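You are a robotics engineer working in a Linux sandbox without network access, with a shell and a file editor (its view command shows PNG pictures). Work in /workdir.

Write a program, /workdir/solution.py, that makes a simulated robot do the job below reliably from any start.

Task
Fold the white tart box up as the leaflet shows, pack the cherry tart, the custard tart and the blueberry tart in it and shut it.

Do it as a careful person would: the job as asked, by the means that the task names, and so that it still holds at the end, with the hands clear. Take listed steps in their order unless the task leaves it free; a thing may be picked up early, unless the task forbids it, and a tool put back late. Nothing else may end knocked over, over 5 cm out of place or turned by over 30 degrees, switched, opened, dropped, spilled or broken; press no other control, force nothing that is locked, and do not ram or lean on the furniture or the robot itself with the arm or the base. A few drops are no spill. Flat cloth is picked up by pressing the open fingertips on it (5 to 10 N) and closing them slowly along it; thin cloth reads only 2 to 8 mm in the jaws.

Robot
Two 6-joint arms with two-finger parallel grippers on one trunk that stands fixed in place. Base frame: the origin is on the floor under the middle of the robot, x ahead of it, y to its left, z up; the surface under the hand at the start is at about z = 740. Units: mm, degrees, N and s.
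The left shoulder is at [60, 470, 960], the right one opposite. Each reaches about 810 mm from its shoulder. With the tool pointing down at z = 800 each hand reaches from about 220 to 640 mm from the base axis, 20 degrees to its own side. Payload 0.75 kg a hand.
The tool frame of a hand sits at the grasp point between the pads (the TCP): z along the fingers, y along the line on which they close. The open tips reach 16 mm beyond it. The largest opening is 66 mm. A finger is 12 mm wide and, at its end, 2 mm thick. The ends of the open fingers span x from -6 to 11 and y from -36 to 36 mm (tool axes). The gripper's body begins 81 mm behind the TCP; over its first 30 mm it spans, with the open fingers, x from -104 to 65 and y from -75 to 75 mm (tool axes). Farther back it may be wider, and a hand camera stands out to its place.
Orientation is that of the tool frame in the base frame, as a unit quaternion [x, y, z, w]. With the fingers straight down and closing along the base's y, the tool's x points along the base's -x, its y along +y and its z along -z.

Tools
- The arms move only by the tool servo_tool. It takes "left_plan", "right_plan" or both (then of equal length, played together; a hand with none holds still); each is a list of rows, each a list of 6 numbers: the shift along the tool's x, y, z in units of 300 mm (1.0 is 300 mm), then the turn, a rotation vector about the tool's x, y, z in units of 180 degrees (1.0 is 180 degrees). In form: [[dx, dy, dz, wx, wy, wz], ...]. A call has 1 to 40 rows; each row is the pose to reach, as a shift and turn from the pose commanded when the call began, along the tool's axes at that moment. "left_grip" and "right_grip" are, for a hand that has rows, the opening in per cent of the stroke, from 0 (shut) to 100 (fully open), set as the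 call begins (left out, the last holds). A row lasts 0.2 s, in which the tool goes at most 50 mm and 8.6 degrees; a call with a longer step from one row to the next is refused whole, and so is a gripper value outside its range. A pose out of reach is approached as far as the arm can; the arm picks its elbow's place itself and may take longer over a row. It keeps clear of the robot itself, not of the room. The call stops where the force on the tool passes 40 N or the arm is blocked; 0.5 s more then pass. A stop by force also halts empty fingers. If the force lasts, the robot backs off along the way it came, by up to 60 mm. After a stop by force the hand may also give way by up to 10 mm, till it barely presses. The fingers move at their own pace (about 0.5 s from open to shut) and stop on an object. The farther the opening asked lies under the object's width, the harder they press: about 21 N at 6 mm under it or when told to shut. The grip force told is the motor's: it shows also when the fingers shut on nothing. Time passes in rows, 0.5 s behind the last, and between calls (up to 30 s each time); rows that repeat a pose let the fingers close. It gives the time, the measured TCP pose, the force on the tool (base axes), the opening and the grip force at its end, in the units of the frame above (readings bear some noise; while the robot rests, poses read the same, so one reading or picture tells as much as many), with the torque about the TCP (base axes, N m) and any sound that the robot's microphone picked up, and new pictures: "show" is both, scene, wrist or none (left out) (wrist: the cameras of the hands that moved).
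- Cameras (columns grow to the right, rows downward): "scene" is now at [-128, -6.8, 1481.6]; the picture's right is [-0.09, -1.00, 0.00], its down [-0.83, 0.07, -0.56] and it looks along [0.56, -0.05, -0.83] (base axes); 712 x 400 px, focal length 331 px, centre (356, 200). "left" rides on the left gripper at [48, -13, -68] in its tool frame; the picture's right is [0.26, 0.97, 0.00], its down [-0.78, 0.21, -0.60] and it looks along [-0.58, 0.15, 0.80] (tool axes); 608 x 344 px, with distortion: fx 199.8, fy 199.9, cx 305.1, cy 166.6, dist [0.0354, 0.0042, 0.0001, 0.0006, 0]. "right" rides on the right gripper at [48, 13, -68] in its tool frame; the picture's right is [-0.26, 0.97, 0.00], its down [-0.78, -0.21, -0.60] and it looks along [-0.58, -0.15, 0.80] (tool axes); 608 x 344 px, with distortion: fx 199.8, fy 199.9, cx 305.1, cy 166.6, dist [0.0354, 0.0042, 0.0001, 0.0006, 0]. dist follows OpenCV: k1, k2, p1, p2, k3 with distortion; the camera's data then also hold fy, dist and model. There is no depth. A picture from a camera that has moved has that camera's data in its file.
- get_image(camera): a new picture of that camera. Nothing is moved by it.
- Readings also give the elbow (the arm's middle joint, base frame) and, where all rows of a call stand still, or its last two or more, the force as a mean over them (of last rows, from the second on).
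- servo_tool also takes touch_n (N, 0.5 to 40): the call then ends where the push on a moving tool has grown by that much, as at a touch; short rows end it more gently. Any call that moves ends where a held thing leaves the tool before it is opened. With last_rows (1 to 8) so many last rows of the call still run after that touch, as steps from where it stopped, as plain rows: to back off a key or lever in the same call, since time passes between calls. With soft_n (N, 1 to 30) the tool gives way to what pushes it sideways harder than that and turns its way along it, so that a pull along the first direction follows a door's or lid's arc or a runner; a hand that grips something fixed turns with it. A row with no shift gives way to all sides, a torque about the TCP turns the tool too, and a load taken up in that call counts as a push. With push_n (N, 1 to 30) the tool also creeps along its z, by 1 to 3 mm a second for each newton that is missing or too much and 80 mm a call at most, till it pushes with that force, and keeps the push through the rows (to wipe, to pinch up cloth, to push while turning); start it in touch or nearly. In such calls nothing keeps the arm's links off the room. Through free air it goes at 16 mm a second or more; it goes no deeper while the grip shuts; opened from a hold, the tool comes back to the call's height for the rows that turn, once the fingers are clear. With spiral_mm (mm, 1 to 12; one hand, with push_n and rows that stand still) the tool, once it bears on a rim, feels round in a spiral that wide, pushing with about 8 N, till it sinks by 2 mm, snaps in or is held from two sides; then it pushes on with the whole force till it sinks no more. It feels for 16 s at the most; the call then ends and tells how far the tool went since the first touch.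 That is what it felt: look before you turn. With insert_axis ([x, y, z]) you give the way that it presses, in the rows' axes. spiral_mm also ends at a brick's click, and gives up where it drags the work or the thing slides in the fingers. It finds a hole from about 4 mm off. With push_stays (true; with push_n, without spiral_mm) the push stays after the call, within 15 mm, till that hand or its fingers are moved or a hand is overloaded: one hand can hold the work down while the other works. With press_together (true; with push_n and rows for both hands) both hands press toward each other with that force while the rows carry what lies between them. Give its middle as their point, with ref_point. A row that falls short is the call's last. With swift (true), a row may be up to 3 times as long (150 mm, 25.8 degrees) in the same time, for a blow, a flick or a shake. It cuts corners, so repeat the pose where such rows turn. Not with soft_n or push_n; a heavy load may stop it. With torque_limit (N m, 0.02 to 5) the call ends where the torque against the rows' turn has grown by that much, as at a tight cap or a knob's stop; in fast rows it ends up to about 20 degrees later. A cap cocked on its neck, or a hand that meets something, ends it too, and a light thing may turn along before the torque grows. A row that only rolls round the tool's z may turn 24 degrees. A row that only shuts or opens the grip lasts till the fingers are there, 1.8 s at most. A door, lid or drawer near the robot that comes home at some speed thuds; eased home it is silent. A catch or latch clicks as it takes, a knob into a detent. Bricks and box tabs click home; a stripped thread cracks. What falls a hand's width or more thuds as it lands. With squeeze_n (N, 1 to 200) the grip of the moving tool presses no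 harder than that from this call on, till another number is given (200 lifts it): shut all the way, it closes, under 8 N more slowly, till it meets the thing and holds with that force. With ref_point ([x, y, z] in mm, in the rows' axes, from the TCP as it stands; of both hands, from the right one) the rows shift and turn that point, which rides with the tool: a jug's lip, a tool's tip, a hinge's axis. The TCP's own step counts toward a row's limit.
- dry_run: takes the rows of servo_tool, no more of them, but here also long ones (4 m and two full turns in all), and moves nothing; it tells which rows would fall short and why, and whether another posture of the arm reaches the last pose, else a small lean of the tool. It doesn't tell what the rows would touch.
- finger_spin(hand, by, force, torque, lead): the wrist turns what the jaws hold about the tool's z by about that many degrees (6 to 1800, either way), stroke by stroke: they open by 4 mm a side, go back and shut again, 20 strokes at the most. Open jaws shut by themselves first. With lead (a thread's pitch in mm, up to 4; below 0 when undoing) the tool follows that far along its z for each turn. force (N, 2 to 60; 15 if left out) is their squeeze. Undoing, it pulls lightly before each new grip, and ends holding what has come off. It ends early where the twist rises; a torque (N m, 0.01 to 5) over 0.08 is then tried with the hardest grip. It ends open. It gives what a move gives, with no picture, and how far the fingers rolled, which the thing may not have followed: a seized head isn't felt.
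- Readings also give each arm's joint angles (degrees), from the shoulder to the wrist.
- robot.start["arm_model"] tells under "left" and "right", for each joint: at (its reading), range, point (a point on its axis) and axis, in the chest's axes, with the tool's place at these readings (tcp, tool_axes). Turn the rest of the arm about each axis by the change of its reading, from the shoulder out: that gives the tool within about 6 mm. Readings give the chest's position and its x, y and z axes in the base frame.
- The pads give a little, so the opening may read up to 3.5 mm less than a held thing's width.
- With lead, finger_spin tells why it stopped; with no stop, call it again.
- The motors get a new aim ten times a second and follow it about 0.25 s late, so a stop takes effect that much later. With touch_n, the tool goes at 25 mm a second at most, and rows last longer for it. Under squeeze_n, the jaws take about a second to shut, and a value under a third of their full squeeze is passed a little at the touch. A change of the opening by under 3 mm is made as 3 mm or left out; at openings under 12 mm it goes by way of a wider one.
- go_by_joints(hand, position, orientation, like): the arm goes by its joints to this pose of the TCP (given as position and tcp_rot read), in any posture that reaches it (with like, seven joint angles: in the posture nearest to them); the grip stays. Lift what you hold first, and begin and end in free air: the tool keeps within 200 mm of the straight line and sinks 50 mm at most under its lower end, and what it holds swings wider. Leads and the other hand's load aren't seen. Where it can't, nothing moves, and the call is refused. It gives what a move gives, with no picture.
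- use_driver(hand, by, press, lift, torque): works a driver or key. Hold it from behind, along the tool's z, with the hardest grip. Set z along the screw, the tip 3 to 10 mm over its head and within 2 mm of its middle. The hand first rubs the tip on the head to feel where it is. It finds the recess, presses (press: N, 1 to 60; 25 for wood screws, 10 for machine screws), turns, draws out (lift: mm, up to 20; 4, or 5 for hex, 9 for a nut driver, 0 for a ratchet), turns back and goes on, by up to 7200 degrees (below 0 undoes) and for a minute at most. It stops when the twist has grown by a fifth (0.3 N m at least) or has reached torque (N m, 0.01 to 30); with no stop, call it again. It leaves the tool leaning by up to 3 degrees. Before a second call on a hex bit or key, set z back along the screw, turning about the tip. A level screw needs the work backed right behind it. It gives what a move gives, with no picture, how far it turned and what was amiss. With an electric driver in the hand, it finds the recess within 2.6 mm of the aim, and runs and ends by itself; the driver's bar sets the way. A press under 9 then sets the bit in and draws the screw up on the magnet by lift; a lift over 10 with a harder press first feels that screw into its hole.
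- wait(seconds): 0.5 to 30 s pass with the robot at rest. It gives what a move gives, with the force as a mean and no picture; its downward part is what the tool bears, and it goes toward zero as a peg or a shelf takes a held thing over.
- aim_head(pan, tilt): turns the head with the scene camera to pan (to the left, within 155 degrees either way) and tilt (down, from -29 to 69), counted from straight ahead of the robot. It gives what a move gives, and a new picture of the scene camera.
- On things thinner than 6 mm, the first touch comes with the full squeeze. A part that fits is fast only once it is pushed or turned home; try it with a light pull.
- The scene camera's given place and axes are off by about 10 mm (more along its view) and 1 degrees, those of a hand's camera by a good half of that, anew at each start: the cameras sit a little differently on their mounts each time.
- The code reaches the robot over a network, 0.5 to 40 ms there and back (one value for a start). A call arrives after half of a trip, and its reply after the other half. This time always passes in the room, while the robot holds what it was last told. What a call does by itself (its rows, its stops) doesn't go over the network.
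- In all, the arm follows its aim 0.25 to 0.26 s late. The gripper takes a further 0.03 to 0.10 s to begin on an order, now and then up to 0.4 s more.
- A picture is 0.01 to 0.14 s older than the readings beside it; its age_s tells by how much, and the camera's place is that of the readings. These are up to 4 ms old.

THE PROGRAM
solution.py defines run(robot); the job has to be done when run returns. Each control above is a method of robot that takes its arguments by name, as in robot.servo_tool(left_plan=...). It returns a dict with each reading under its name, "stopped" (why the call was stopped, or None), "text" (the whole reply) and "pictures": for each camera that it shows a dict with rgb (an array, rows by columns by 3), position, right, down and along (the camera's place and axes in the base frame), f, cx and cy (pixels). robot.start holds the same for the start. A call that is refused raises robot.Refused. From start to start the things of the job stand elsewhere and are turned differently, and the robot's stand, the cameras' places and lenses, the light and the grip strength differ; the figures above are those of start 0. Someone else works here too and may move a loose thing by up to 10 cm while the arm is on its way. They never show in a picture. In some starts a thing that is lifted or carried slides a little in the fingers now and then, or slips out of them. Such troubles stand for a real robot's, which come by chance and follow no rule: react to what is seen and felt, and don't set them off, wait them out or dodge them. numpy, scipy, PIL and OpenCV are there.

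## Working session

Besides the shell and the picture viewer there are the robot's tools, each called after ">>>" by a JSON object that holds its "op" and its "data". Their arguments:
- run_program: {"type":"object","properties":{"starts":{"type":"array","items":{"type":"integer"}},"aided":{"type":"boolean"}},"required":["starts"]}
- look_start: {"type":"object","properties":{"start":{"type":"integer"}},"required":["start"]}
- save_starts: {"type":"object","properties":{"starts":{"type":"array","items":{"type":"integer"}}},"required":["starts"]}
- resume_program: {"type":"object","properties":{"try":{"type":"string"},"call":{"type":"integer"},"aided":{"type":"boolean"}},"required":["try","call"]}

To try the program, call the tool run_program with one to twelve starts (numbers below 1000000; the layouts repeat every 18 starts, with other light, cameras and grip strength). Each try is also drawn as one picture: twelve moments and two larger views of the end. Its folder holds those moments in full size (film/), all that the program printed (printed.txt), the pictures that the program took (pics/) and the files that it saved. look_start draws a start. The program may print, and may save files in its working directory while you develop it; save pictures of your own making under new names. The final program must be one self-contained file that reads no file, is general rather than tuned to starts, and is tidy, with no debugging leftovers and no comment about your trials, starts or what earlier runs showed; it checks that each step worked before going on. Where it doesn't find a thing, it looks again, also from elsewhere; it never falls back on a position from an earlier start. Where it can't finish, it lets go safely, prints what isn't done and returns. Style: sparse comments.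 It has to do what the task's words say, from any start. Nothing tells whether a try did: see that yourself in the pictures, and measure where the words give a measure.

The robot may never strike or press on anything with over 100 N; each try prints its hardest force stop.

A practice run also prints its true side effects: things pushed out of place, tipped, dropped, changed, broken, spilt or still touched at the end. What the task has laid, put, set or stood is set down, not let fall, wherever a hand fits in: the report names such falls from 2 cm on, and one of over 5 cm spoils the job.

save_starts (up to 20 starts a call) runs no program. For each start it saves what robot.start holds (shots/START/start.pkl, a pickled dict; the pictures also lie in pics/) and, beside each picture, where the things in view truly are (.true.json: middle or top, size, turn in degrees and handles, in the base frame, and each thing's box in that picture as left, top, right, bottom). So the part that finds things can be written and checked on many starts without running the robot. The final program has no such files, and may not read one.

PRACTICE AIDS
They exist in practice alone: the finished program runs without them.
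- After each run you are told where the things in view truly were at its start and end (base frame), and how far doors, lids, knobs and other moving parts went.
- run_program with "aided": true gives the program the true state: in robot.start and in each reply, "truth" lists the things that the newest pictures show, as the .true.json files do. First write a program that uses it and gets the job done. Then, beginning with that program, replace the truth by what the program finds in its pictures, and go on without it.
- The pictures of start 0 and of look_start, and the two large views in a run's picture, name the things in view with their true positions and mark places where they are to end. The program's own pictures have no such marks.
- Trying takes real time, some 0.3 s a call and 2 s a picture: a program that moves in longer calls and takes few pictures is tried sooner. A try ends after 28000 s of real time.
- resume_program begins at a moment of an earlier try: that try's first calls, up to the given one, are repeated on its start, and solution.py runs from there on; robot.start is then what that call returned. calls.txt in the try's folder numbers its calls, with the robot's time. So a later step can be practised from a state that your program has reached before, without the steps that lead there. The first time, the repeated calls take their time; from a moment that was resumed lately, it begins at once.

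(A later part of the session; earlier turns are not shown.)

```bash
cd /workdir && ls runs/082_start95/pics | grep png | tr '\n' ' ' ; echo; sed -n 330,600p runs/082_start95/calls.txt | cut -c1-110 | awk 'NR%1==0' | head -20; ls runs/082_start95/film
```

```text
000_left.png 000_right.png 000_scene.png 006_scene.png 007_scene.png 010_scene.png 013_left.png 016_left.png 018_left.png 021_left.png 023_left.png 026_left.png 028_left.png 031_left.png 035_scene.png 036_scene.png 040_right.png 043_right.png 045_right.png 048_right.png 050_right.png 053_right.png 055_right.png 058_right.png 062_scene.png 065_scene.png 066_scene.png 069_scene.png 070_left.png 096_scene.png 097_left.png 100_scene.png 101_left.png 127_scene.png 128_left.png 131_scene.png 132_left.png 155_scene.png 156_left.png 161_left.png 179_left.png 183_scene.png 186_scene.png 187_left.png 211_scene.png 212_left.png 216_scene.png 219_right.png 234_right.png 237_scene.png 240_scene.png 241_left.png 251_scene.png 252_left.png 255_scene.png 258_left.png 260_left.png 263_left.png 265_left.png 267_left.png 269_left.png 273_scene.png 274_scene.png 277_right.png 279_right.png 281_right.png 284_right.png 286_right.png 288_right.png 291_scene.png 294_scene.png 297_scene.png 298_left.png 324_scene.png 325_left.png 328_scene.png 329_left.png 349_scene.png 350_left.png 353_scene.png 354_left.png 374_scene.png 375_left.png 378_scene.png 379_left.png 393_scene.png 396_left.png 405_scene.png 415_left.png 418_scene.png 421_left.png 430_scene.png 440_left.png 443_scene.png 446_left.png 455_scene.png 465_left.png 468_scene.png 471_scene.png 472_left.png 475_scene.png 478_right.png 494_right.png 497_scene.png 500_left.png 509_scene.png 519_left.png 522_scene.png 525_left.png 535_scene.png 542_scene.png 545_left.png 554_scene.png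 562_left.png 565_scene.png 568_scene.png 569_left.png 572_scene.png 574_scene.png 575_right.png 584_scene.png 585_scene.png 587_scene.png 588_right.png 
330 560.0 s wait
331 561.0 s servo_tool
332 561.9 s servo_tool
333 563.6 s servo_tool
334 565.4 s servo_tool
335 566.7 s servo_tool
336 568.4 s servo_tool
337 568.5 s get_image
338 568.5 s get_image
339 570.7 s servo_tool
340 571.8 s servo_tool
341 571.9 s get_image
342 571.9 s get_image
343 575.0 s servo_tool
344 576.1 s servo_tool
345 577.4 s servo_tool
346 578.4 s servo_tool
347 579.3 s servo_tool
348 580.8 s servo_tool
349 583.9 s servo_tool
00_0s.png
01_84s.png
02_177s.png
03_326s.png
04_413s.png
05_501s.png
06_634s.png
07_708s.png
08_771s.png
09_873s.png
10_905s.png
11_1000s.png
```

View /workdir/runs/082_start95/film.png

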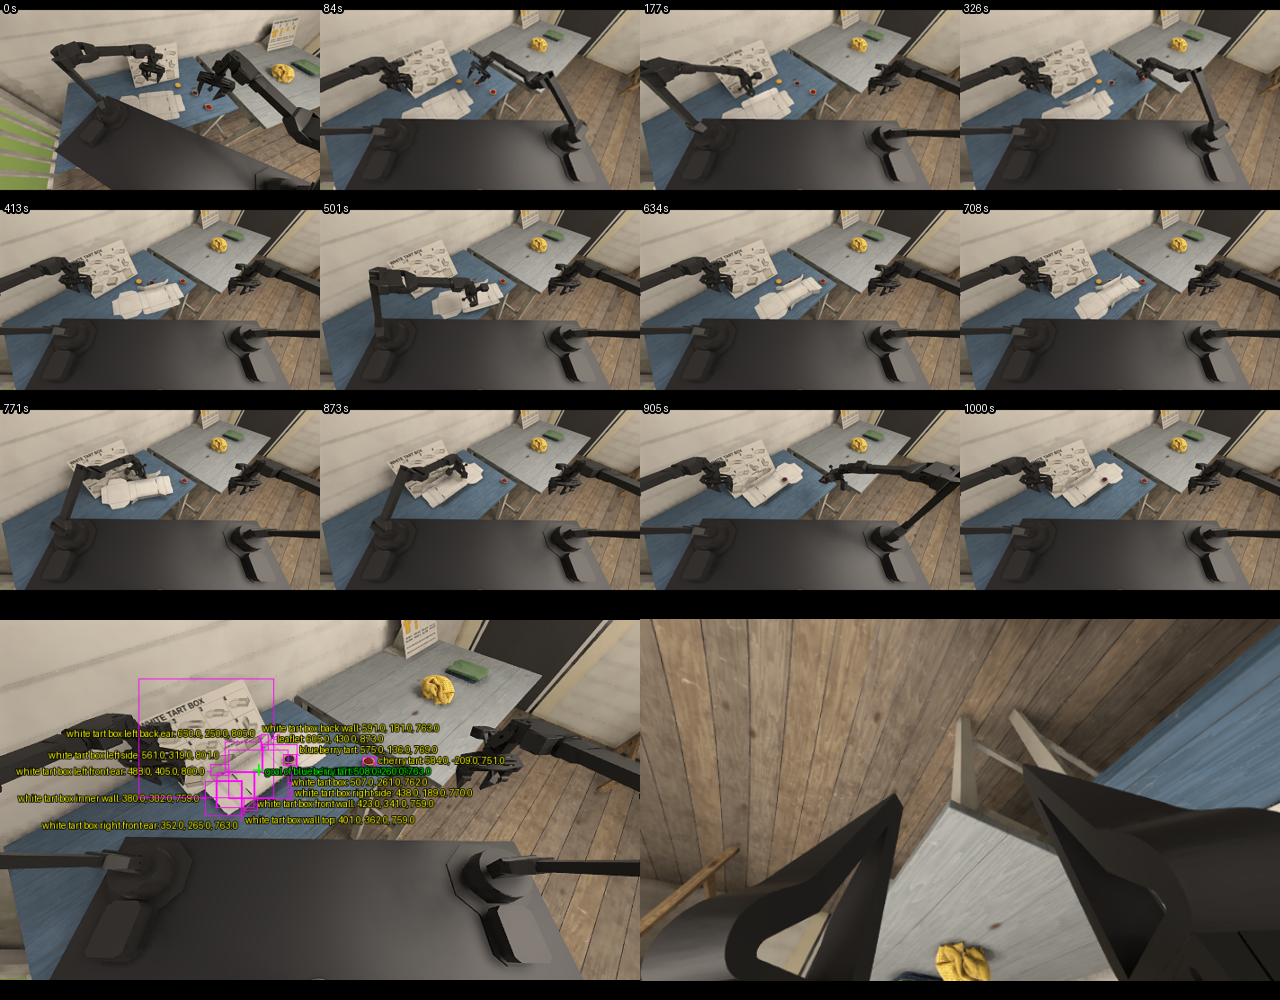

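```bash
cd /workdir && cat > work/mont.py <<'EOF'
import sys, cv2, numpy as np
d, out = sys.argv[1], sys.argv[2]
names = sys.argv[3:]
ims=[]
for n in names:
    im = cv2.imread('runs/%s/pics/%s.png'%(d,n))
    if 'scene' in n:
        im = im[60:340,130:626]
    im = cv2.resize(im,(500,283))
    cv2.putText(im,n,(5,18),0,.6,(0,255,255),2)
    ims.append(im)
while len(ims)%3: ims.append(np.zeros_like(ims[0]))
cv2.imwrite(out,np.vstack([np.hstack(ims[i:i+3]) for i in range(0,len(ims),3)]))
EOF
python work/mont.py 082_start95 /tmp/m1.png 294_scene 324_scene 328_scene 349_scene 350_left 353_scene 374_scene 375_left 378_scene 379_left 393_scene 396_left
python work/mont.py 082_start95 /tmp/m2.png 405_scene 415_left 418_scene 421_left 430_scene 440_left 443_scene 446_left 455_scene 465_left 468_scene 472_left 475_scene 497_scene 500_left
```

```text
(no output)
```

View /tmp/m1.png

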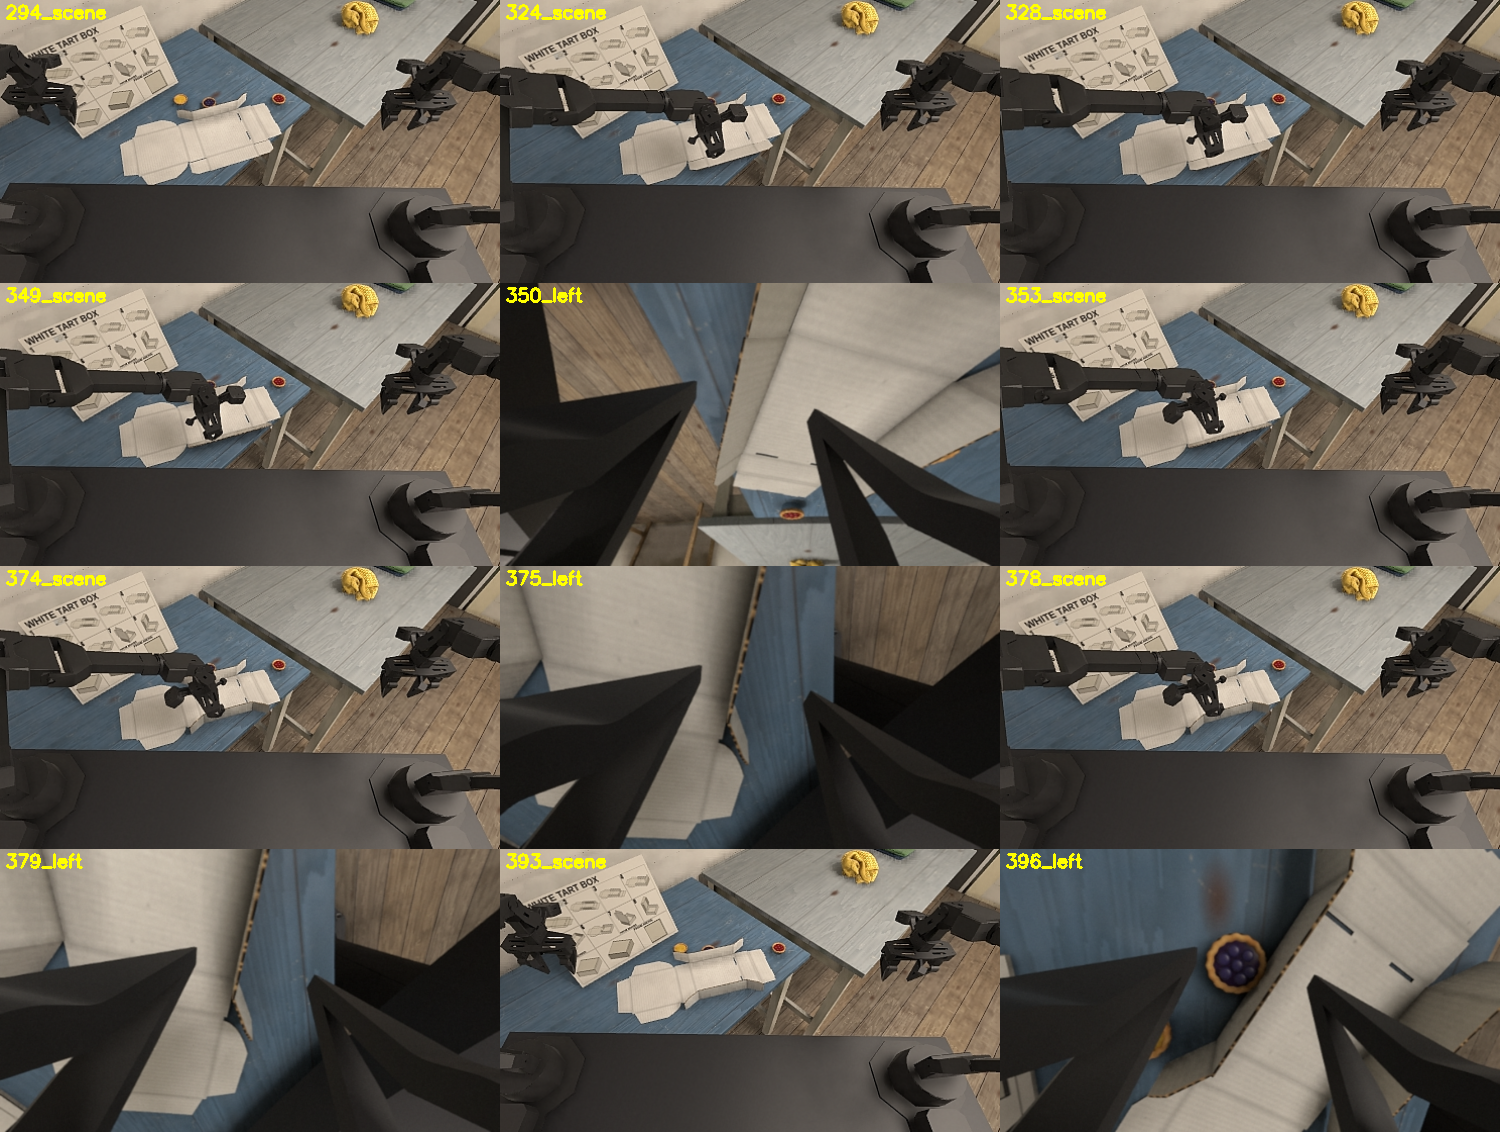

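View /tmp/m2.png

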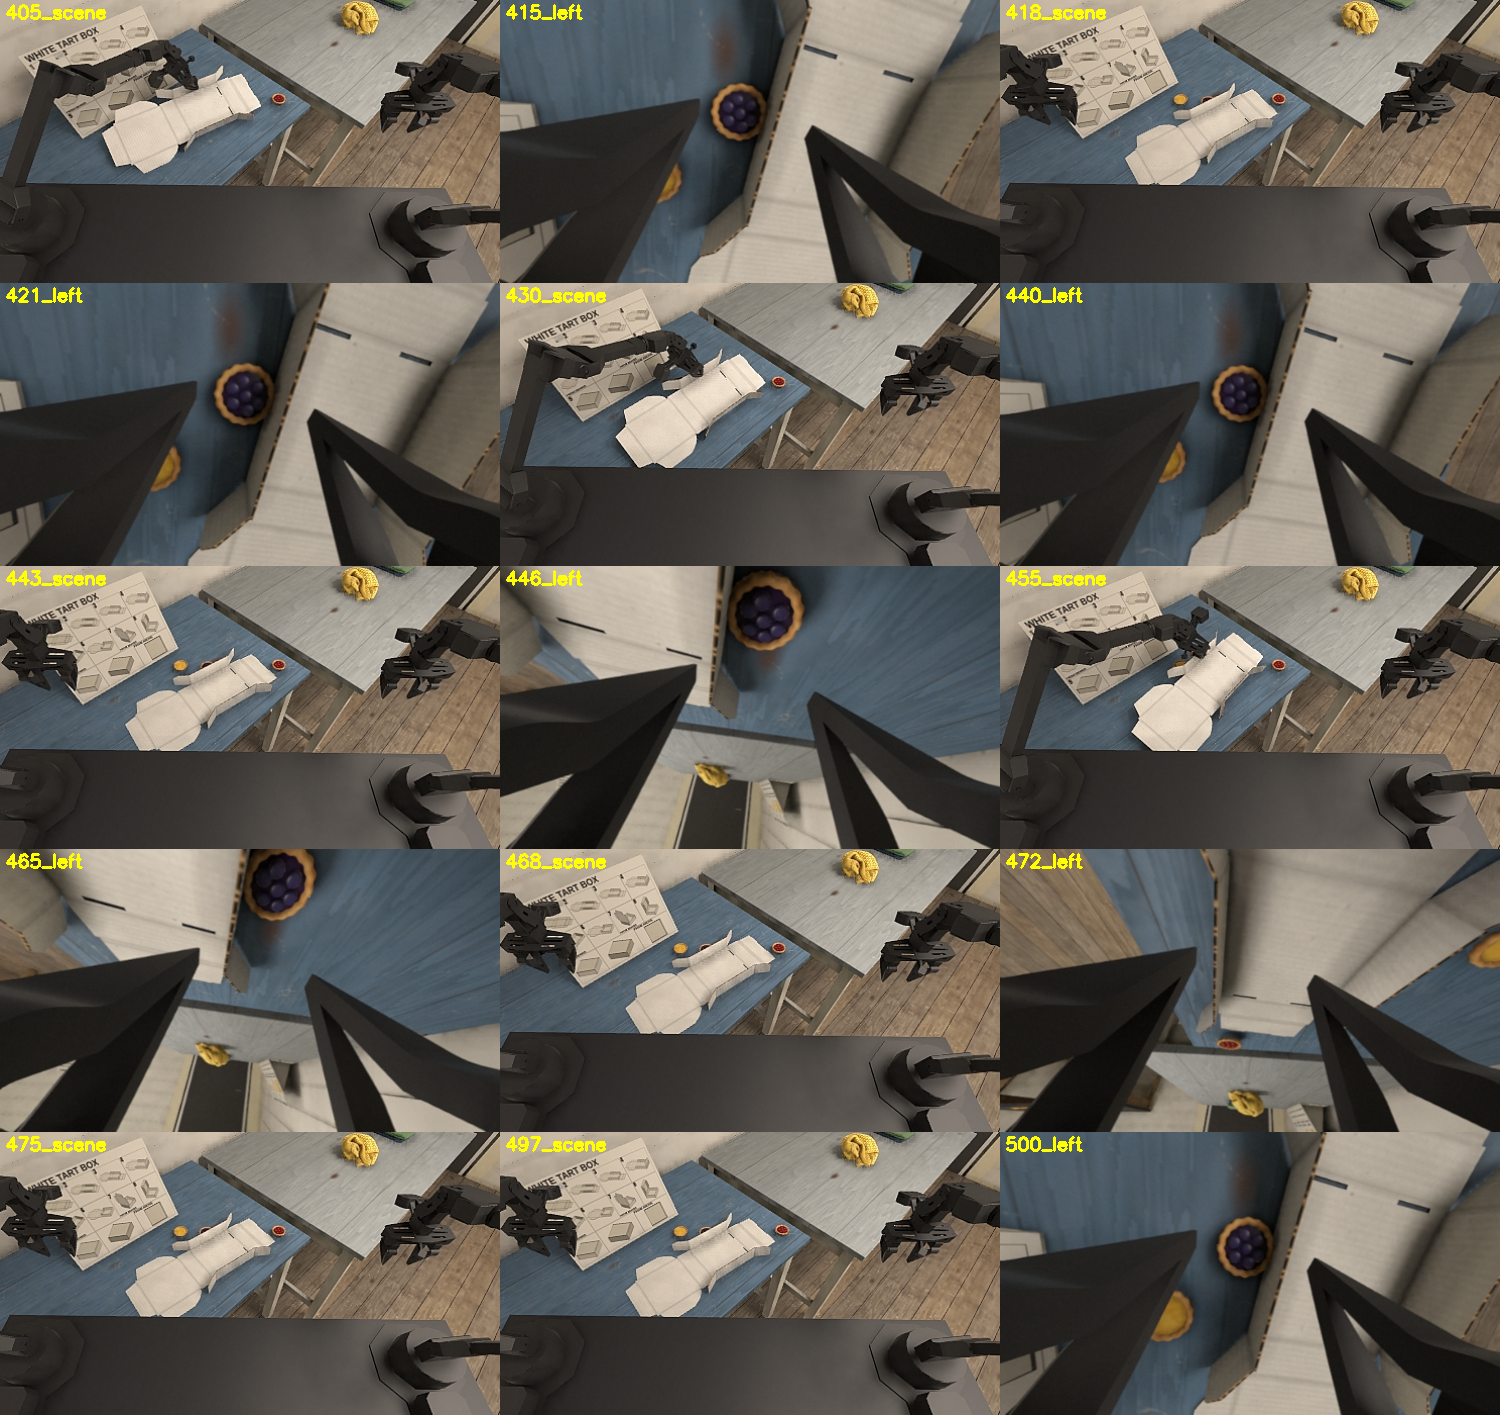

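```bash
cd /workdir && cat > work/ends.py <<'EOF'
import sys, cv2, glob, numpy as np, re
ims=[]
for d in sorted(glob.glob('runs/%s_*'%sys.argv[1]), key=lambda d:int(re.findall(r'\d+$',d)[0])):
    ps=sorted(glob.glob(d+'/pics/*_scene.png'), key=lambda p:int(p.split('/')[-1].split('_')[0]))
    # last scene picture, and the last one before the lid was tipped
    lefts=sorted(glob.glob(d+'/pics/*.png'), key=lambda p:int(p.split('/')[-1].split('_')[0]))
    im=cv2.imread(ps[-1])[110:270,270:470]
    im=cv2.resize(im,(375,300),interpolation=cv2.INTER_CUBIC)
    cv2.putText(im,d.split('_')[-1],(5,18),0,.6,(0,255,255),2)
    ims.append(im)
while len(ims)%4: ims.append(np.zeros_like(ims[0]))
cv2.imwrite('/tmp/ends.png',np.vstack([np.hstack(ims[i:i+4]) for i in range(0,len(ims),4)]))
EOF
python work/ends.py 082; cat src/dev.py src/x1.py src/s.py; cat work/mk.sh work/final.sh; cat work/fake.py
```

```text
# ======== development hooks
import pickle, time
np.set_printoptions(precision=1, suppress=True, linewidth=220)
CAL8={'left':[0.92,1.39,-0.8,-3.39,0.55,-0.51, 0,-0.07,-0.03,0.22,0.05,0.32, -2.41,0.33,0.6,-0.31,0.16,0.21],
      'right':[-1.31,1.1,-1.33,2.53,1.46,-1.46, 0,-0.06,0.19,-0.44,0.33,0.22, -3.43,4.5,3.38,0.02,-0.72,-0.36]}
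TRUE={'front':'front wall','top':'wall top','inner':'inner wall','back':'back wall','lid':'lid','flap':'lid flap'}
for n_,t_ in (('near','left'),('far','right')):
    TRUE.update({n_+' side':t_+' side',n_+' wing':t_+' lid wing',n_+' front ear':t_+' front ear',n_+' back ear':t_+' back ear'})
def short(n): return ''.join(w[0] for w in n.split()) if ' ' in n else n[:3]
def true_box(things,box):
    th={t['name']:t for t in things}; src=[];dst=[]
    for n,t in TRUE.items():
        t=th.get('white tart box '+t)
        if t: box.angle[n]=t['now']
    if box.angle['top']>60 and box.angle['front']==0: box.angle['front']=90.
    b0=box.base; box.base=np.eye(4); F=box.frames(); box.base=b0
    for n in ('front','back','near side','far side','top','inner','lid','flap'):
        t=th.get('white tart box '+TRUE[n])
        if t and PANELS[n][0]=='base':
            src.append(tf(F[n],PANELS[n][1][:3,3])[:2]); dst.append(t['pivot'][:2])
    if 'white tart box' in th: src.append([0,0]); dst.append(th['white tart box']['centre'][:2])
    if len(src)>1:
        s=np.array(src,float)@[1,1j]; d=np.array(dst,float)@[1,1j]; a=np.angle(((d-d.mean())*np.conj(s-s.mean())).sum()); c=d.mean()-s.mean()*np.exp(1j*a)
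        box.base=flat_pose(c.real,c.imag,deg(a))
    return th
def say(box): return '(%.1f %.1f %.1f) '%(*box.base[:2,3],yaw_of(box.base))+' '.join('%s=%.0f'%(short(n),a) for n,a in box.angle.items() if abs(a)>.6)
class Spy:
    """wraps the robot: logs all replies"""
    def __init__(s,robot): s.r=robot; s.start=robot.start; s.log=[dict(robot.start)]; s.Refused=robot.Refused; s.job=None
    def __getattr__(s,name):
        def call(**kw):
            r=getattr(s.r,name)(**kw); e=dict(r); e['call']=name; s.log.append(e)
            if s.job: e['cal']={h:a.cal.copy() for h,a in s.job.arm.items()}; e['goal']={h:a.goal for h,a in s.job.arm.items()}
            n=[l[:170] for l in r.get('text','').split('\n') if not l.startswith(('stops so','clock','left_','right_','chest','head','left joints','right joints','scene','left cam','right cam'))]
            if n and name!='get_image' or r.get('stopped') or r.get('sound'): print('  NOTE',len(s.log)-1,*[l.split('; the comm')[0].split('(the read')[0] for l in n])
            return r
        return call
    def save(s): pickle.dump(s.log,open('log.pkl','wb'))

import base64, zlib
STATE=None; STATES=[]
class Dev(Job):
    mend=False; depth=0
    def n(s): return len(s.robot.log)-1
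    def truth(s,things=None):
        b=Box(s.box.base,s.last if hasattr(s,'last') else ()); th=true_box(things or s.robot.get_image(camera='scene')['truth'],b); s.last=dict(b.angle); return b,th
    def sight(s,name):
        n=len(s.calibration.sights); super().sight(name); s.robot.log[-1]['tag']='sight'
        if len(s.calibration.sights)==n: print('  sight rejected',name,s.n())
    def view(s,name,slack=None):
        v=super().view(name,slack); e=s.robot.log[-1]; e['camera']=v.camera
        if s.box: e['box']=(s.box.base,dict(s.box.angle))
        if name=='scene': s.scene_i=s.n()
        return v
    def follow(s,start,views,guesses):
        r=super().follow(start,views,guesses); s.share=r[0]; s.robot.log[s.scene_i]['guesses']=[[dict(x) for x in g] for g in guesses]; return r
    def look(s,*g):
        v=super().look(*g); e=s.robot.log[s.scene_i]; e['tag']='look'; e['views']=len(v)
        if not e.get('truth'):
            if g: print('#',s.scene_i,say(s.box))
            return v
        b,th=s.truth(e['truth']); D=inv(b.base)@s.box.base; d=np.r_[s.box.base[:2,3]-b.base[:2,3],yaw_of(D)]; e['true']=(b.base,dict(b.angle))
        bad={n:s.box.angle[n] for n in CREASES if abs(s.box.angle[n]-b.angle[n])>4 and 'white tart box '+TRUE[n] in th}
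        jump=not hasattr(s,'d0') or abs(d-s.d0).max()>1.5; s.d0=d
        if g or bad or jump or s.share<.55: print('#',s.scene_i,'(%.0f %.0f %.0f)'%(*b.base[:2,3],yaw_of(b.base)),*['%s=%.0f'%(short(n),b.angle[n]) for n in CREASES if any(n in x[0] for x in g)],'err',d,'sh%.2f'%s.share,*['SAW %s=%.0f/%.0f'%(short(n),a,b.angle[n]) for n,a in bad.items()])
        if s.mend: s.box.angle.update({n:b.angle[n] for n,a in bad.items() if abs(a-b.angle[n])>8})
        return v
    def peek(s,tag):
        if not s.robot.start.get('truth'): return
        b,th=s.truth(); s.robot.log[-1]['tag']=tag; D=inv(s.box.base)@b.base; R=b.base[:3,:3].T
        print('   ',s.n(),tag,'d(%.0f %.0f %.1f)'%(*D[:2,3],yaw_of(D)),*['%s=%.0f'%(short(n),a) for n,a in b.angle.items() if abs(a-s.box.angle[n])>1.5],*['%s F%s m%s w%.0f/%.0f'%(h[0],(R@a.force).round(),(R@s.miss(h)).round(),a.width,a.grip_force) for h,a in s.arm.items() if not s.parked(h)])
    def find_tarts(s):
        super().find_tarts(); e=s.robot.log[s.scene_i]
        if e.get('truth'):
            T={t['name']:t for t in e['truth']}; d={k[:2]:(c-T[k+' tart']['centre'][:2]).round() for k,c in s.tarts.items() if k+' tart' in T}
            if max(norm(x) for x in d.values())>5: print('  tarts off',s.n(),d)
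    def carry(s,kind,hand,pick,put):
        print('  carry',s.n(),kind,hand,tf(pick,PAD)[:2].round(),'->',tf(put,PAD)[:2].round(),'slants',[round(deg(np.arccos(-T[2,2]))) for T in (pick,put)]); super().carry(kind,hand,pick,put)
    def set_down(s,hand,T,above=24):
        if not 40<s.arm[hand].width<48: print('    w',s.arm[hand].width)
        super().set_down(hand,T,above)
    def slide(s,r): print('  slide',s.n(),'to (%.0f %.0f %.0f)'%(*r[-1][:2,3],yaw_of(r[-1]))); super().slide(r)
    def drag(s,r): print('  drag',s.n(),'to (%.0f %.0f %.0f)'%(*r[-1][:2,3],yaw_of(r[-1]))); super().drag(r)
    def survey(s,n):
        if STATE and (s.box.angle['near side']>3 or len(s.calibration.places)>2): return
        print('  survey',s.n(),say(s.box)); super().survey(n)
    def get_bearings(s):
        if not STATE: super().get_bearings()
    def bring(s,*a):
        if not (STATE and not s.depth): super().bring(*a)
    def see_to(s,what,done,*a,**k):
        if done(): return
        s.mark(what); s.depth+=1
        try: super().see_to(what,done,*a,**k)
        finally: s.depth-=1
    def pack_tarts(s): s.mark('pack'); super().pack_tarts()
    def tuck_flap(s,t): s.peek('tipped'); super().tuck_flap(t); s.peek('tucked')
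    def mark(s,what):
        n=s.n()+(STATE[1] if STATE else 0); print('==',n,what,'t%.0f'%(time.time()-s.t0))
        c=s.calibration
        s.marks[n]=zlib.compress(pickle.dumps(dict(arm={h:dict(a.__dict__) for h,a in s.arm.items()},cal=(c.head,c.mounts,c.places,c.sights),box=(s.box.base,dict(s.box.angle)),
            room=(s.room.outline,np.float16(s.room.edge),np.float16(s.room.obstacle)),tarts=dict(s.tarts),more=dict(axes=dict(s.axes),unsure=set(s.unsure),clicks=s.clicks),lean=s.room.lean)))
    def restore(s,blob):
        d=pickle.loads(zlib.decompress(base64.b64decode(blob))); c=s.calibration
        for h in SIGN: s.arm[h].__dict__.update(d['arm'][h])
        c.head,c.mounts,c.places,c.sights=d['cal']; s.box=Box(*d['box']); s.tarts=d['tarts']; s.last=dict(s.box.angle)
        s.room.outline=d['room'][0]; s.room.edge,s.room.obstacle=map(np.float32,d['room'][1:]); s.room.lean=d.get('lean',np.array([.3,0,0]))
        s.__dict__.update(d.get('more',dict(axes={k:UP for k in TARTS},unsure=set(),clicks=2)))
def run(robot):
    global STATE
    r=Spy(robot); st=r.start
    if STATES:
        sg=list(st['left_position'])+list(st['right_position']) if 'left_position' in st else list(list(st['pictures'].values())[0]['rgb'][::7,::7].mean((0,1)))*2
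        STATE=min(STATES,key=lambda x:norm(np.subtract(x[2],sg))); print('state',STATE[3],STATE[1])
    if STATE: Calibration.__init__=lambda s,arms,start: setattr(s,'arms',arms)
    if 'left_position' not in r.start: Arm.read0,Arm.read=Arm.read,lambda s,x: s.read0(x) if 'left_position' in x else None
    j=Dev(r); r.job=j; j.t0=time.time(); j.marks={'off':STATE[1] if STATE else 0}
    if STATE: j.restore(STATE[0])
    try: script(j)
    except Failed as e: print('FAILED',e)
    finally: r.save(); pickle.dump(j.marks,open('marks.pkl','wb')); print('calls',j.n(),'real',round(time.time()-j.t0))
def script(s): s.do()
# mk.sh [try call]...
cd /workdir; cat src/a_base.py src/b_box.py src/c_see.py src/d_plan.py src/e_job.py src/dev.py src/x1.py src/s.py > solution.py
python3 - "$@" >> solution.py <<'P'
import pickle,base64,sys,numpy as np
a=sys.argv[1:]
def sig(r): return [float(x) for x in (r['left_position']+r['right_position'] if 'left_position' in r else list(list(r['pictures'].values())[0]['rgb'][::7,::7].mean((0,1)))*2)]
for t,c in zip(a[::2],a[1::2]):
    c,m=(c.split(':')*2)[:2]
    L=pickle.load(open('runs/%s/log.pkl'%t,'rb')); M=pickle.load(open('runs/%s/marks.pkl'%t,'rb')); off=M.get('off',0)
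    print('STATES.append((%r,%s,%r,%r))'%(base64.b64encode(M[int(m)]),c,sig(L[int(c)-off]),t))
P
python3 -m py_compile solution.py
cd /workdir; cat src/a_base.py src/b_box.py src/c_see.py src/d_plan.py src/e_job.py src/f_run.py > solution.py; python3 -m py_compile solution.py
import sys,types,io,contextlib
exec(open('work/hd.py').read())
for f in ('d_plan','e_job'): exec(compile(open('/workdir/src/%s.py'%f).read(),'/workdir/src/%s.py'%f,'exec'))
class Q(Job):
    # seed 0: exact; seeds 1..99: creep and vision noise; from 100: layout shaken too
    def __init__(s,k,seed=0):
        Mover.__init__=lambda s,r: None; Calibration.__init__=lambda *a: None
        s.arm={h:Arm(h) for h in SIGN}; s.clicks=0; super().__init__(types.SimpleNamespace(start=None)); s.robot=types.SimpleNamespace(Refused=KeyboardInterrupt)
        st,b,T=shot(k); s.box=b; s.out=[]; s.worst={}; s.what='start'; s.rng=np.random.default_rng(seed*100+k); s.seed=seed; s.n=0
        for h,a in s.arm.items(): a.goal=PARK[h]; a.width=66; a.grip_force=0; a.q=ik(h,a.goal)
        p=st['pictures']['scene']; v=View(p,told_pose(p),(15,1.5)); fit(Box(b.base),[v],np.r_[[.001]*3,b.slack()],(12,8,4,3,2))
        if PARKED.get(k): v=View(*PARKED[k],(1,1))
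        d=shift(*s.noise(4,2),0); v.camera=d@v.camera; b.base=d@b.base
        s.room.add_table(v,b); s.room.add_leaflet(v,b)
        s.true={n:np.array(T[n+' tart']['centre'][:2])+d[:2,3] for n in TARTS}
        if seed>=100:
            for _ in range(200):
                B=shift(*s.noise(30,2),0)@b.base@pose(rz(s.noise(7,1)[0])); c={n:x+s.noise(35,2) for n,x in s.true.items()}; cl=s.clearance([Box(B)]); P=np.array(list(c.values()))
                if s.gap_at(B)>-10 and s.room.support(Box(B).rims())>-5 and s.room.grid.read(cl,P).min()>35 and s.room.support(P)>35 and stretch(P).max()<690 and P[:,0].min()>260 and s.room.gap(np.c_[P,[TABLE]*3])>50 and min(norm(P-np.roll(P,1,0),axis=1))>65:
                    b.base=B; s.true=c; break
        s.out.append('[%.0f %.0f %.0f]'%(*b.base[:2,3],yaw_of(b.base))+' '.join('%s(%.0f,%.0f)'%(n[:2],*x) for n,x in s.true.items())+' |')
    def noise(s,sd,n): return s.rng.normal(0,sd*(s.seed>0),n)
    def creep(s,sd=4): s.box.base=shift(*s.noise(sd,2),0)@s.box.base@pose(rz(s.noise(.6,1)[0]))
    def wait(s,t): pass
    def anchor(s): pass
    def get_bearings(s): s.calibration.places=[]; s.survey(8); s.find_tarts()
    def survey(s,n): s.clear_hands(); s.calibration.places.append(s.box.base[:3,3].copy()); s.surveys+=1; s.out.append('SV')
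    def view(s,n): pass
    def look(s,*a): pass
    def follow(s,b,*a): return 1,s.box
    def peek(s,*a): pass
    def note_tarts(s,v,kinds,*a):
        for k in kinds: s.tarts[k]=s.true[k].copy(); s.axes[k]=UP; s.unsure=s.unsure-{k}
    def settle(s,*a): pass
    def insist(s,*a,**k): pass
    def box_at(s,b):
        inn=[k for k in s.tarts if s.packed(k)]; super().box_at(b); s.true.update({k:s.tarts[k].copy() for k in inn})
    def carry(s,kind,hand,pick,put):
        s.n+=1; s.out.append('%s:%s(%.0f,%.0f)%d/%d'%(kind[:2],hand[0],*tf(put,PAD)[:2],*[round(deg(np.arccos(-T[2,2]))) for T in (pick,put)])); super().carry(kind,hand,pick,put); s.true[kind]=tf(put,PAD)[:2]+s.noise(2.5,2)
    def moved(s,r,t): s.box_at(r[-1]); s.creep(2); s.out.append('%s[%.0f %.0f %.0f g%.0f]'%(t,*r[-1][:2,3],yaw_of(r[-1]),min(s.gap_at(b) for b in r)+18))
    def slide(s,r): super().slide(r); s.moved(r,'')
    def drag(s,r): super().drag(r); s.moved(r,'drag')
    def see_to(s,what,*a,**k): s.what=what; s.out.append(''.join(w[0] for w in what.split()[2:]).upper()); super().see_to(what,*a,**k)
    def lift_edge(s,h,n,q): super().lift_edge(h,n,q); s.box.angle.update({'inner':18} if n=='inner' else {n:28}); s.creep()
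    def fold_over(s,h,n): super().fold_over(h,n); s.box.angle[n]=(90+s.noise(2,1)[0]) if n!='flap' else 60; s.creep(2); s.box.angle.update({e:-36. for e in CREASES if PANELS[e][0]==n})
    def twist_ear(s,h,n): super().twist_ear(h,n); s.box.angle[n]=87; s.creep(2); return True
    def lift_lid(s): super().lift_lid(); s.box.angle['back']=18; s.creep(1)
    def seat_tabs(s,t): super().seat_tabs(t); s.clicks=2; s.creep(2)
    def pack_tarts(s): s.what='pack'; s.out.append('P'); super().pack_tarts()
    def go(s,h,*path,grip=None,press=None,squeeze_n=None,**k):
        a=s.arm[h]
        if grip is not None: a.width=45 if squeeze_n==3 else grip
        if press is not None: a.press=press
        for T in divide(a.goal,path,30,10):
            q=ik(h,T)
            if q is None: raise Failed('REACH')
            P=tf(T,block_points(hand_blocks(h,a.width)))
            for t,m in (('j',min((q-Q_MIN).min(),(Q_MAX-q).min(),q[4]-8,q[2]-20)-3),('deck',block_gap(DECK,P)-12),('leaf',s.room.gap(P)-10)):
                if m<s.worst.get((s.what,t),0): s.worst[s.what,t]=m
        a.goal=T; a.q=q
PARKED={}
def ev(a):
    t=time.time(); s=Q(*a); f=io.StringIO(); bad=''
    with contextlib.redirect_stdout(f):
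        s.do()
    msgs=f.getvalue().split('\n')[:-1]; bad=''.join(m for m in msgs if 'Not done' in m); msgs=[m for m in msgs if not m.startswith(('Not done','The box is'))]; w={'%s %s'%k:round(v) for k,v in s.worst.items() if v<-2}
    return a,bad,s.n,'%d:%d t%.0f '%(*a,time.time()-t)+' '.join(s.out)[:700]+' '+bad+('\n      '+str(w) if w else '')+''.join('\n      %dx %s'%(msgs.count(m),m) for m in dict.fromkeys(msgs)),len(msgs)
if __name__=='__main__':
    import multiprocessing as mp
    # fake.py seeds layouts [-v]
    seeds=eval('[%s]'%sys.argv[1]) if len(sys.argv)>1 else [0]; ks=eval('[%s]'%sys.argv[2]) if len(sys.argv)>2 else range(18); R=[]
    for r in mp.Pool(int(__import__('os').environ.get('NP',2))).imap(ev,[(k,sd) for sd in seeds for k in ks]):
        R.append(r)
        if r[1] or r[4] or '-v' in sys.argv: print(r[3],flush=True)
    print('failed',[r[0] for r in R if r[1]],'of',len(R),'carries',np.mean([r[2] for r in R]))
```

View /tmp/ends.png

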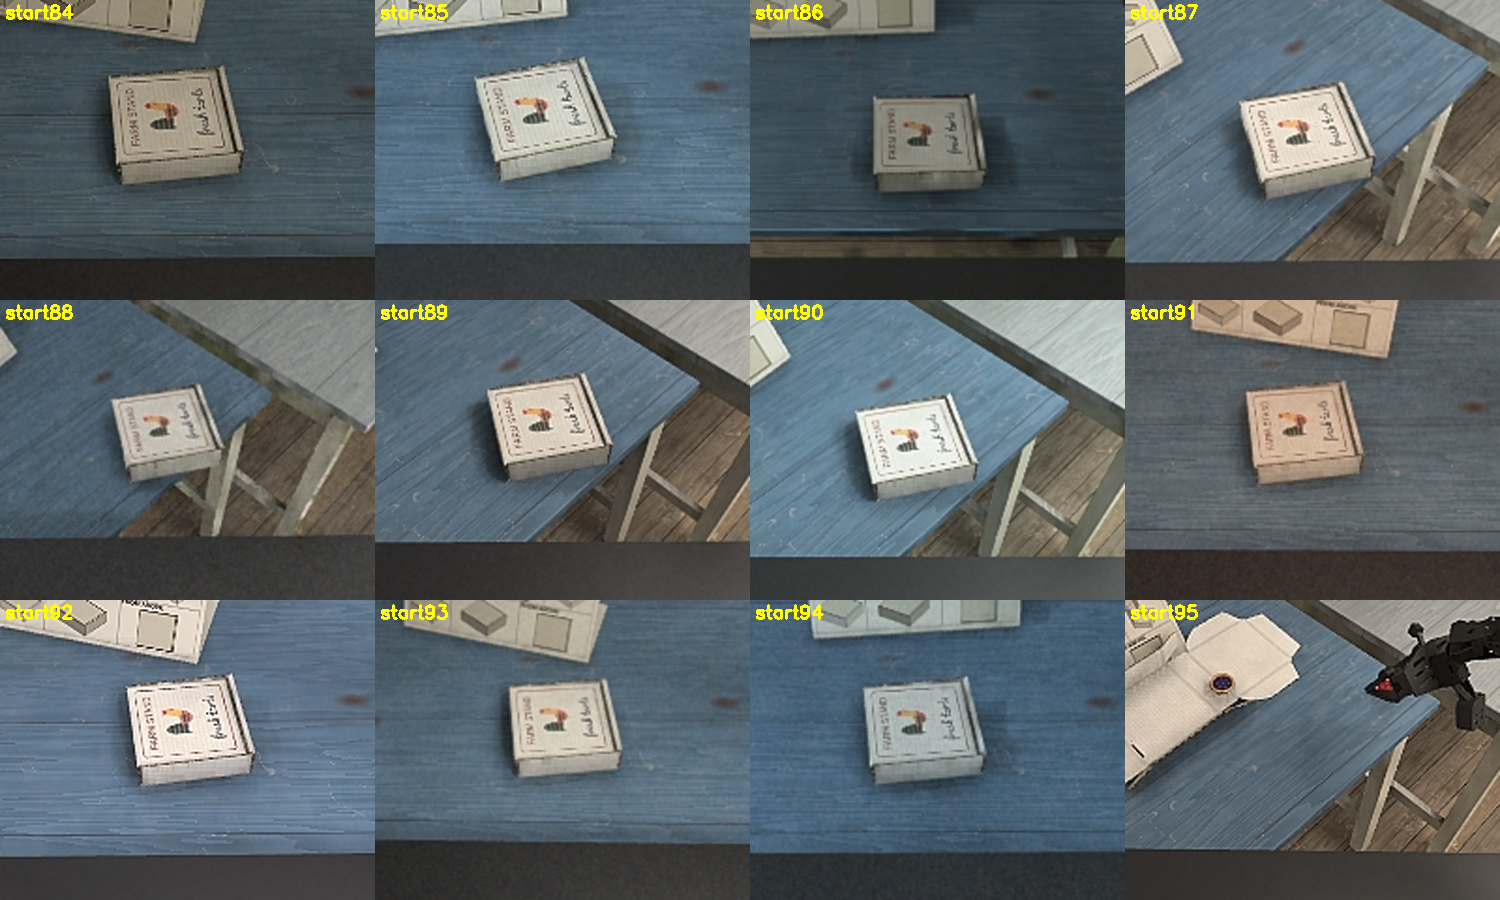

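```bash
cd /workdir && sed -n 286,328p src/e_job.py; cat work/ed.py; cp -r src work/src_ctx12a
```

```text
            least = min(least, room)
            if least < -40:
                break
        self.box, self.alone = box, False
        return least

    def better_place(self, rooms, bench):
        """Where a step has more room than it has now, if it needs more."""
        start = self.box.base
        here = self.room_at(start, rooms)
        if here > -8:
            return None
        if self.box.angle['far side'] < 70:
            shifts = [(x, y) for x in range(-120, 121, 20) for y in range(-160, 161, 20)]
            places = [shift(*d, 0) @ start for d in sorted(shifts, key=norm)]
        else:
            places = [flat_pose(*p) for p in sorted(PLACES, key=lambda p: norm(np.subtract(p, bench) * [1, 1, 3]))]
        goal, there = best([base for base in places if self.gap_at(base) > 0],
                           lambda base: self.room_at(base, rooms) - 4)
        return goal if there > here + 2 else None

    def bring(self, rooms, bench=BENCH):
        """Get the box to where a step has room, and the tarts out of its way."""
        self.stuck = set()
        for attempt in range(7):
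            goal = self.better_place(rooms, bench) if attempt < 6 else None
            try:
                if goal is None:
                    self.clear_way([self.box.base])
                    if min(norm(self.box.base[:2, 3] - known[:2]) for known in self.calibration.places) > 160:
                        self.survey(6)
                    return
                self.find_tarts()
                route = self.route(goal)
                self.clear_way(route)
                self.drag(route) if self.box.angle['far side'] < 70 else self.slide(route)
            except Failed as trouble:
                print('make room: %s' % trouble)
                self.clear_hands()
            self.look()
        raise Failed('no room can be made for the next step')


A,B,C,D,E=['/workdir/src/%s.py'%f for f in ('a_base','b_box','c_see','d_plan','e_job')]
def sub(f,a,b):
    s=open(f).read(); assert s.count(a)==1,(f,a,s.count(a)); open(f,'w').write(s.replace(a,b))
def between(f,a,b,new):
    s=open(f).read(); assert s.count(a)==1,(f,a,s.count(a)); i=s.index(a); j=s.index(b,i+len(a)) if b else len(s); open(f,'w').write(s[:i]+new+s[j:])
```

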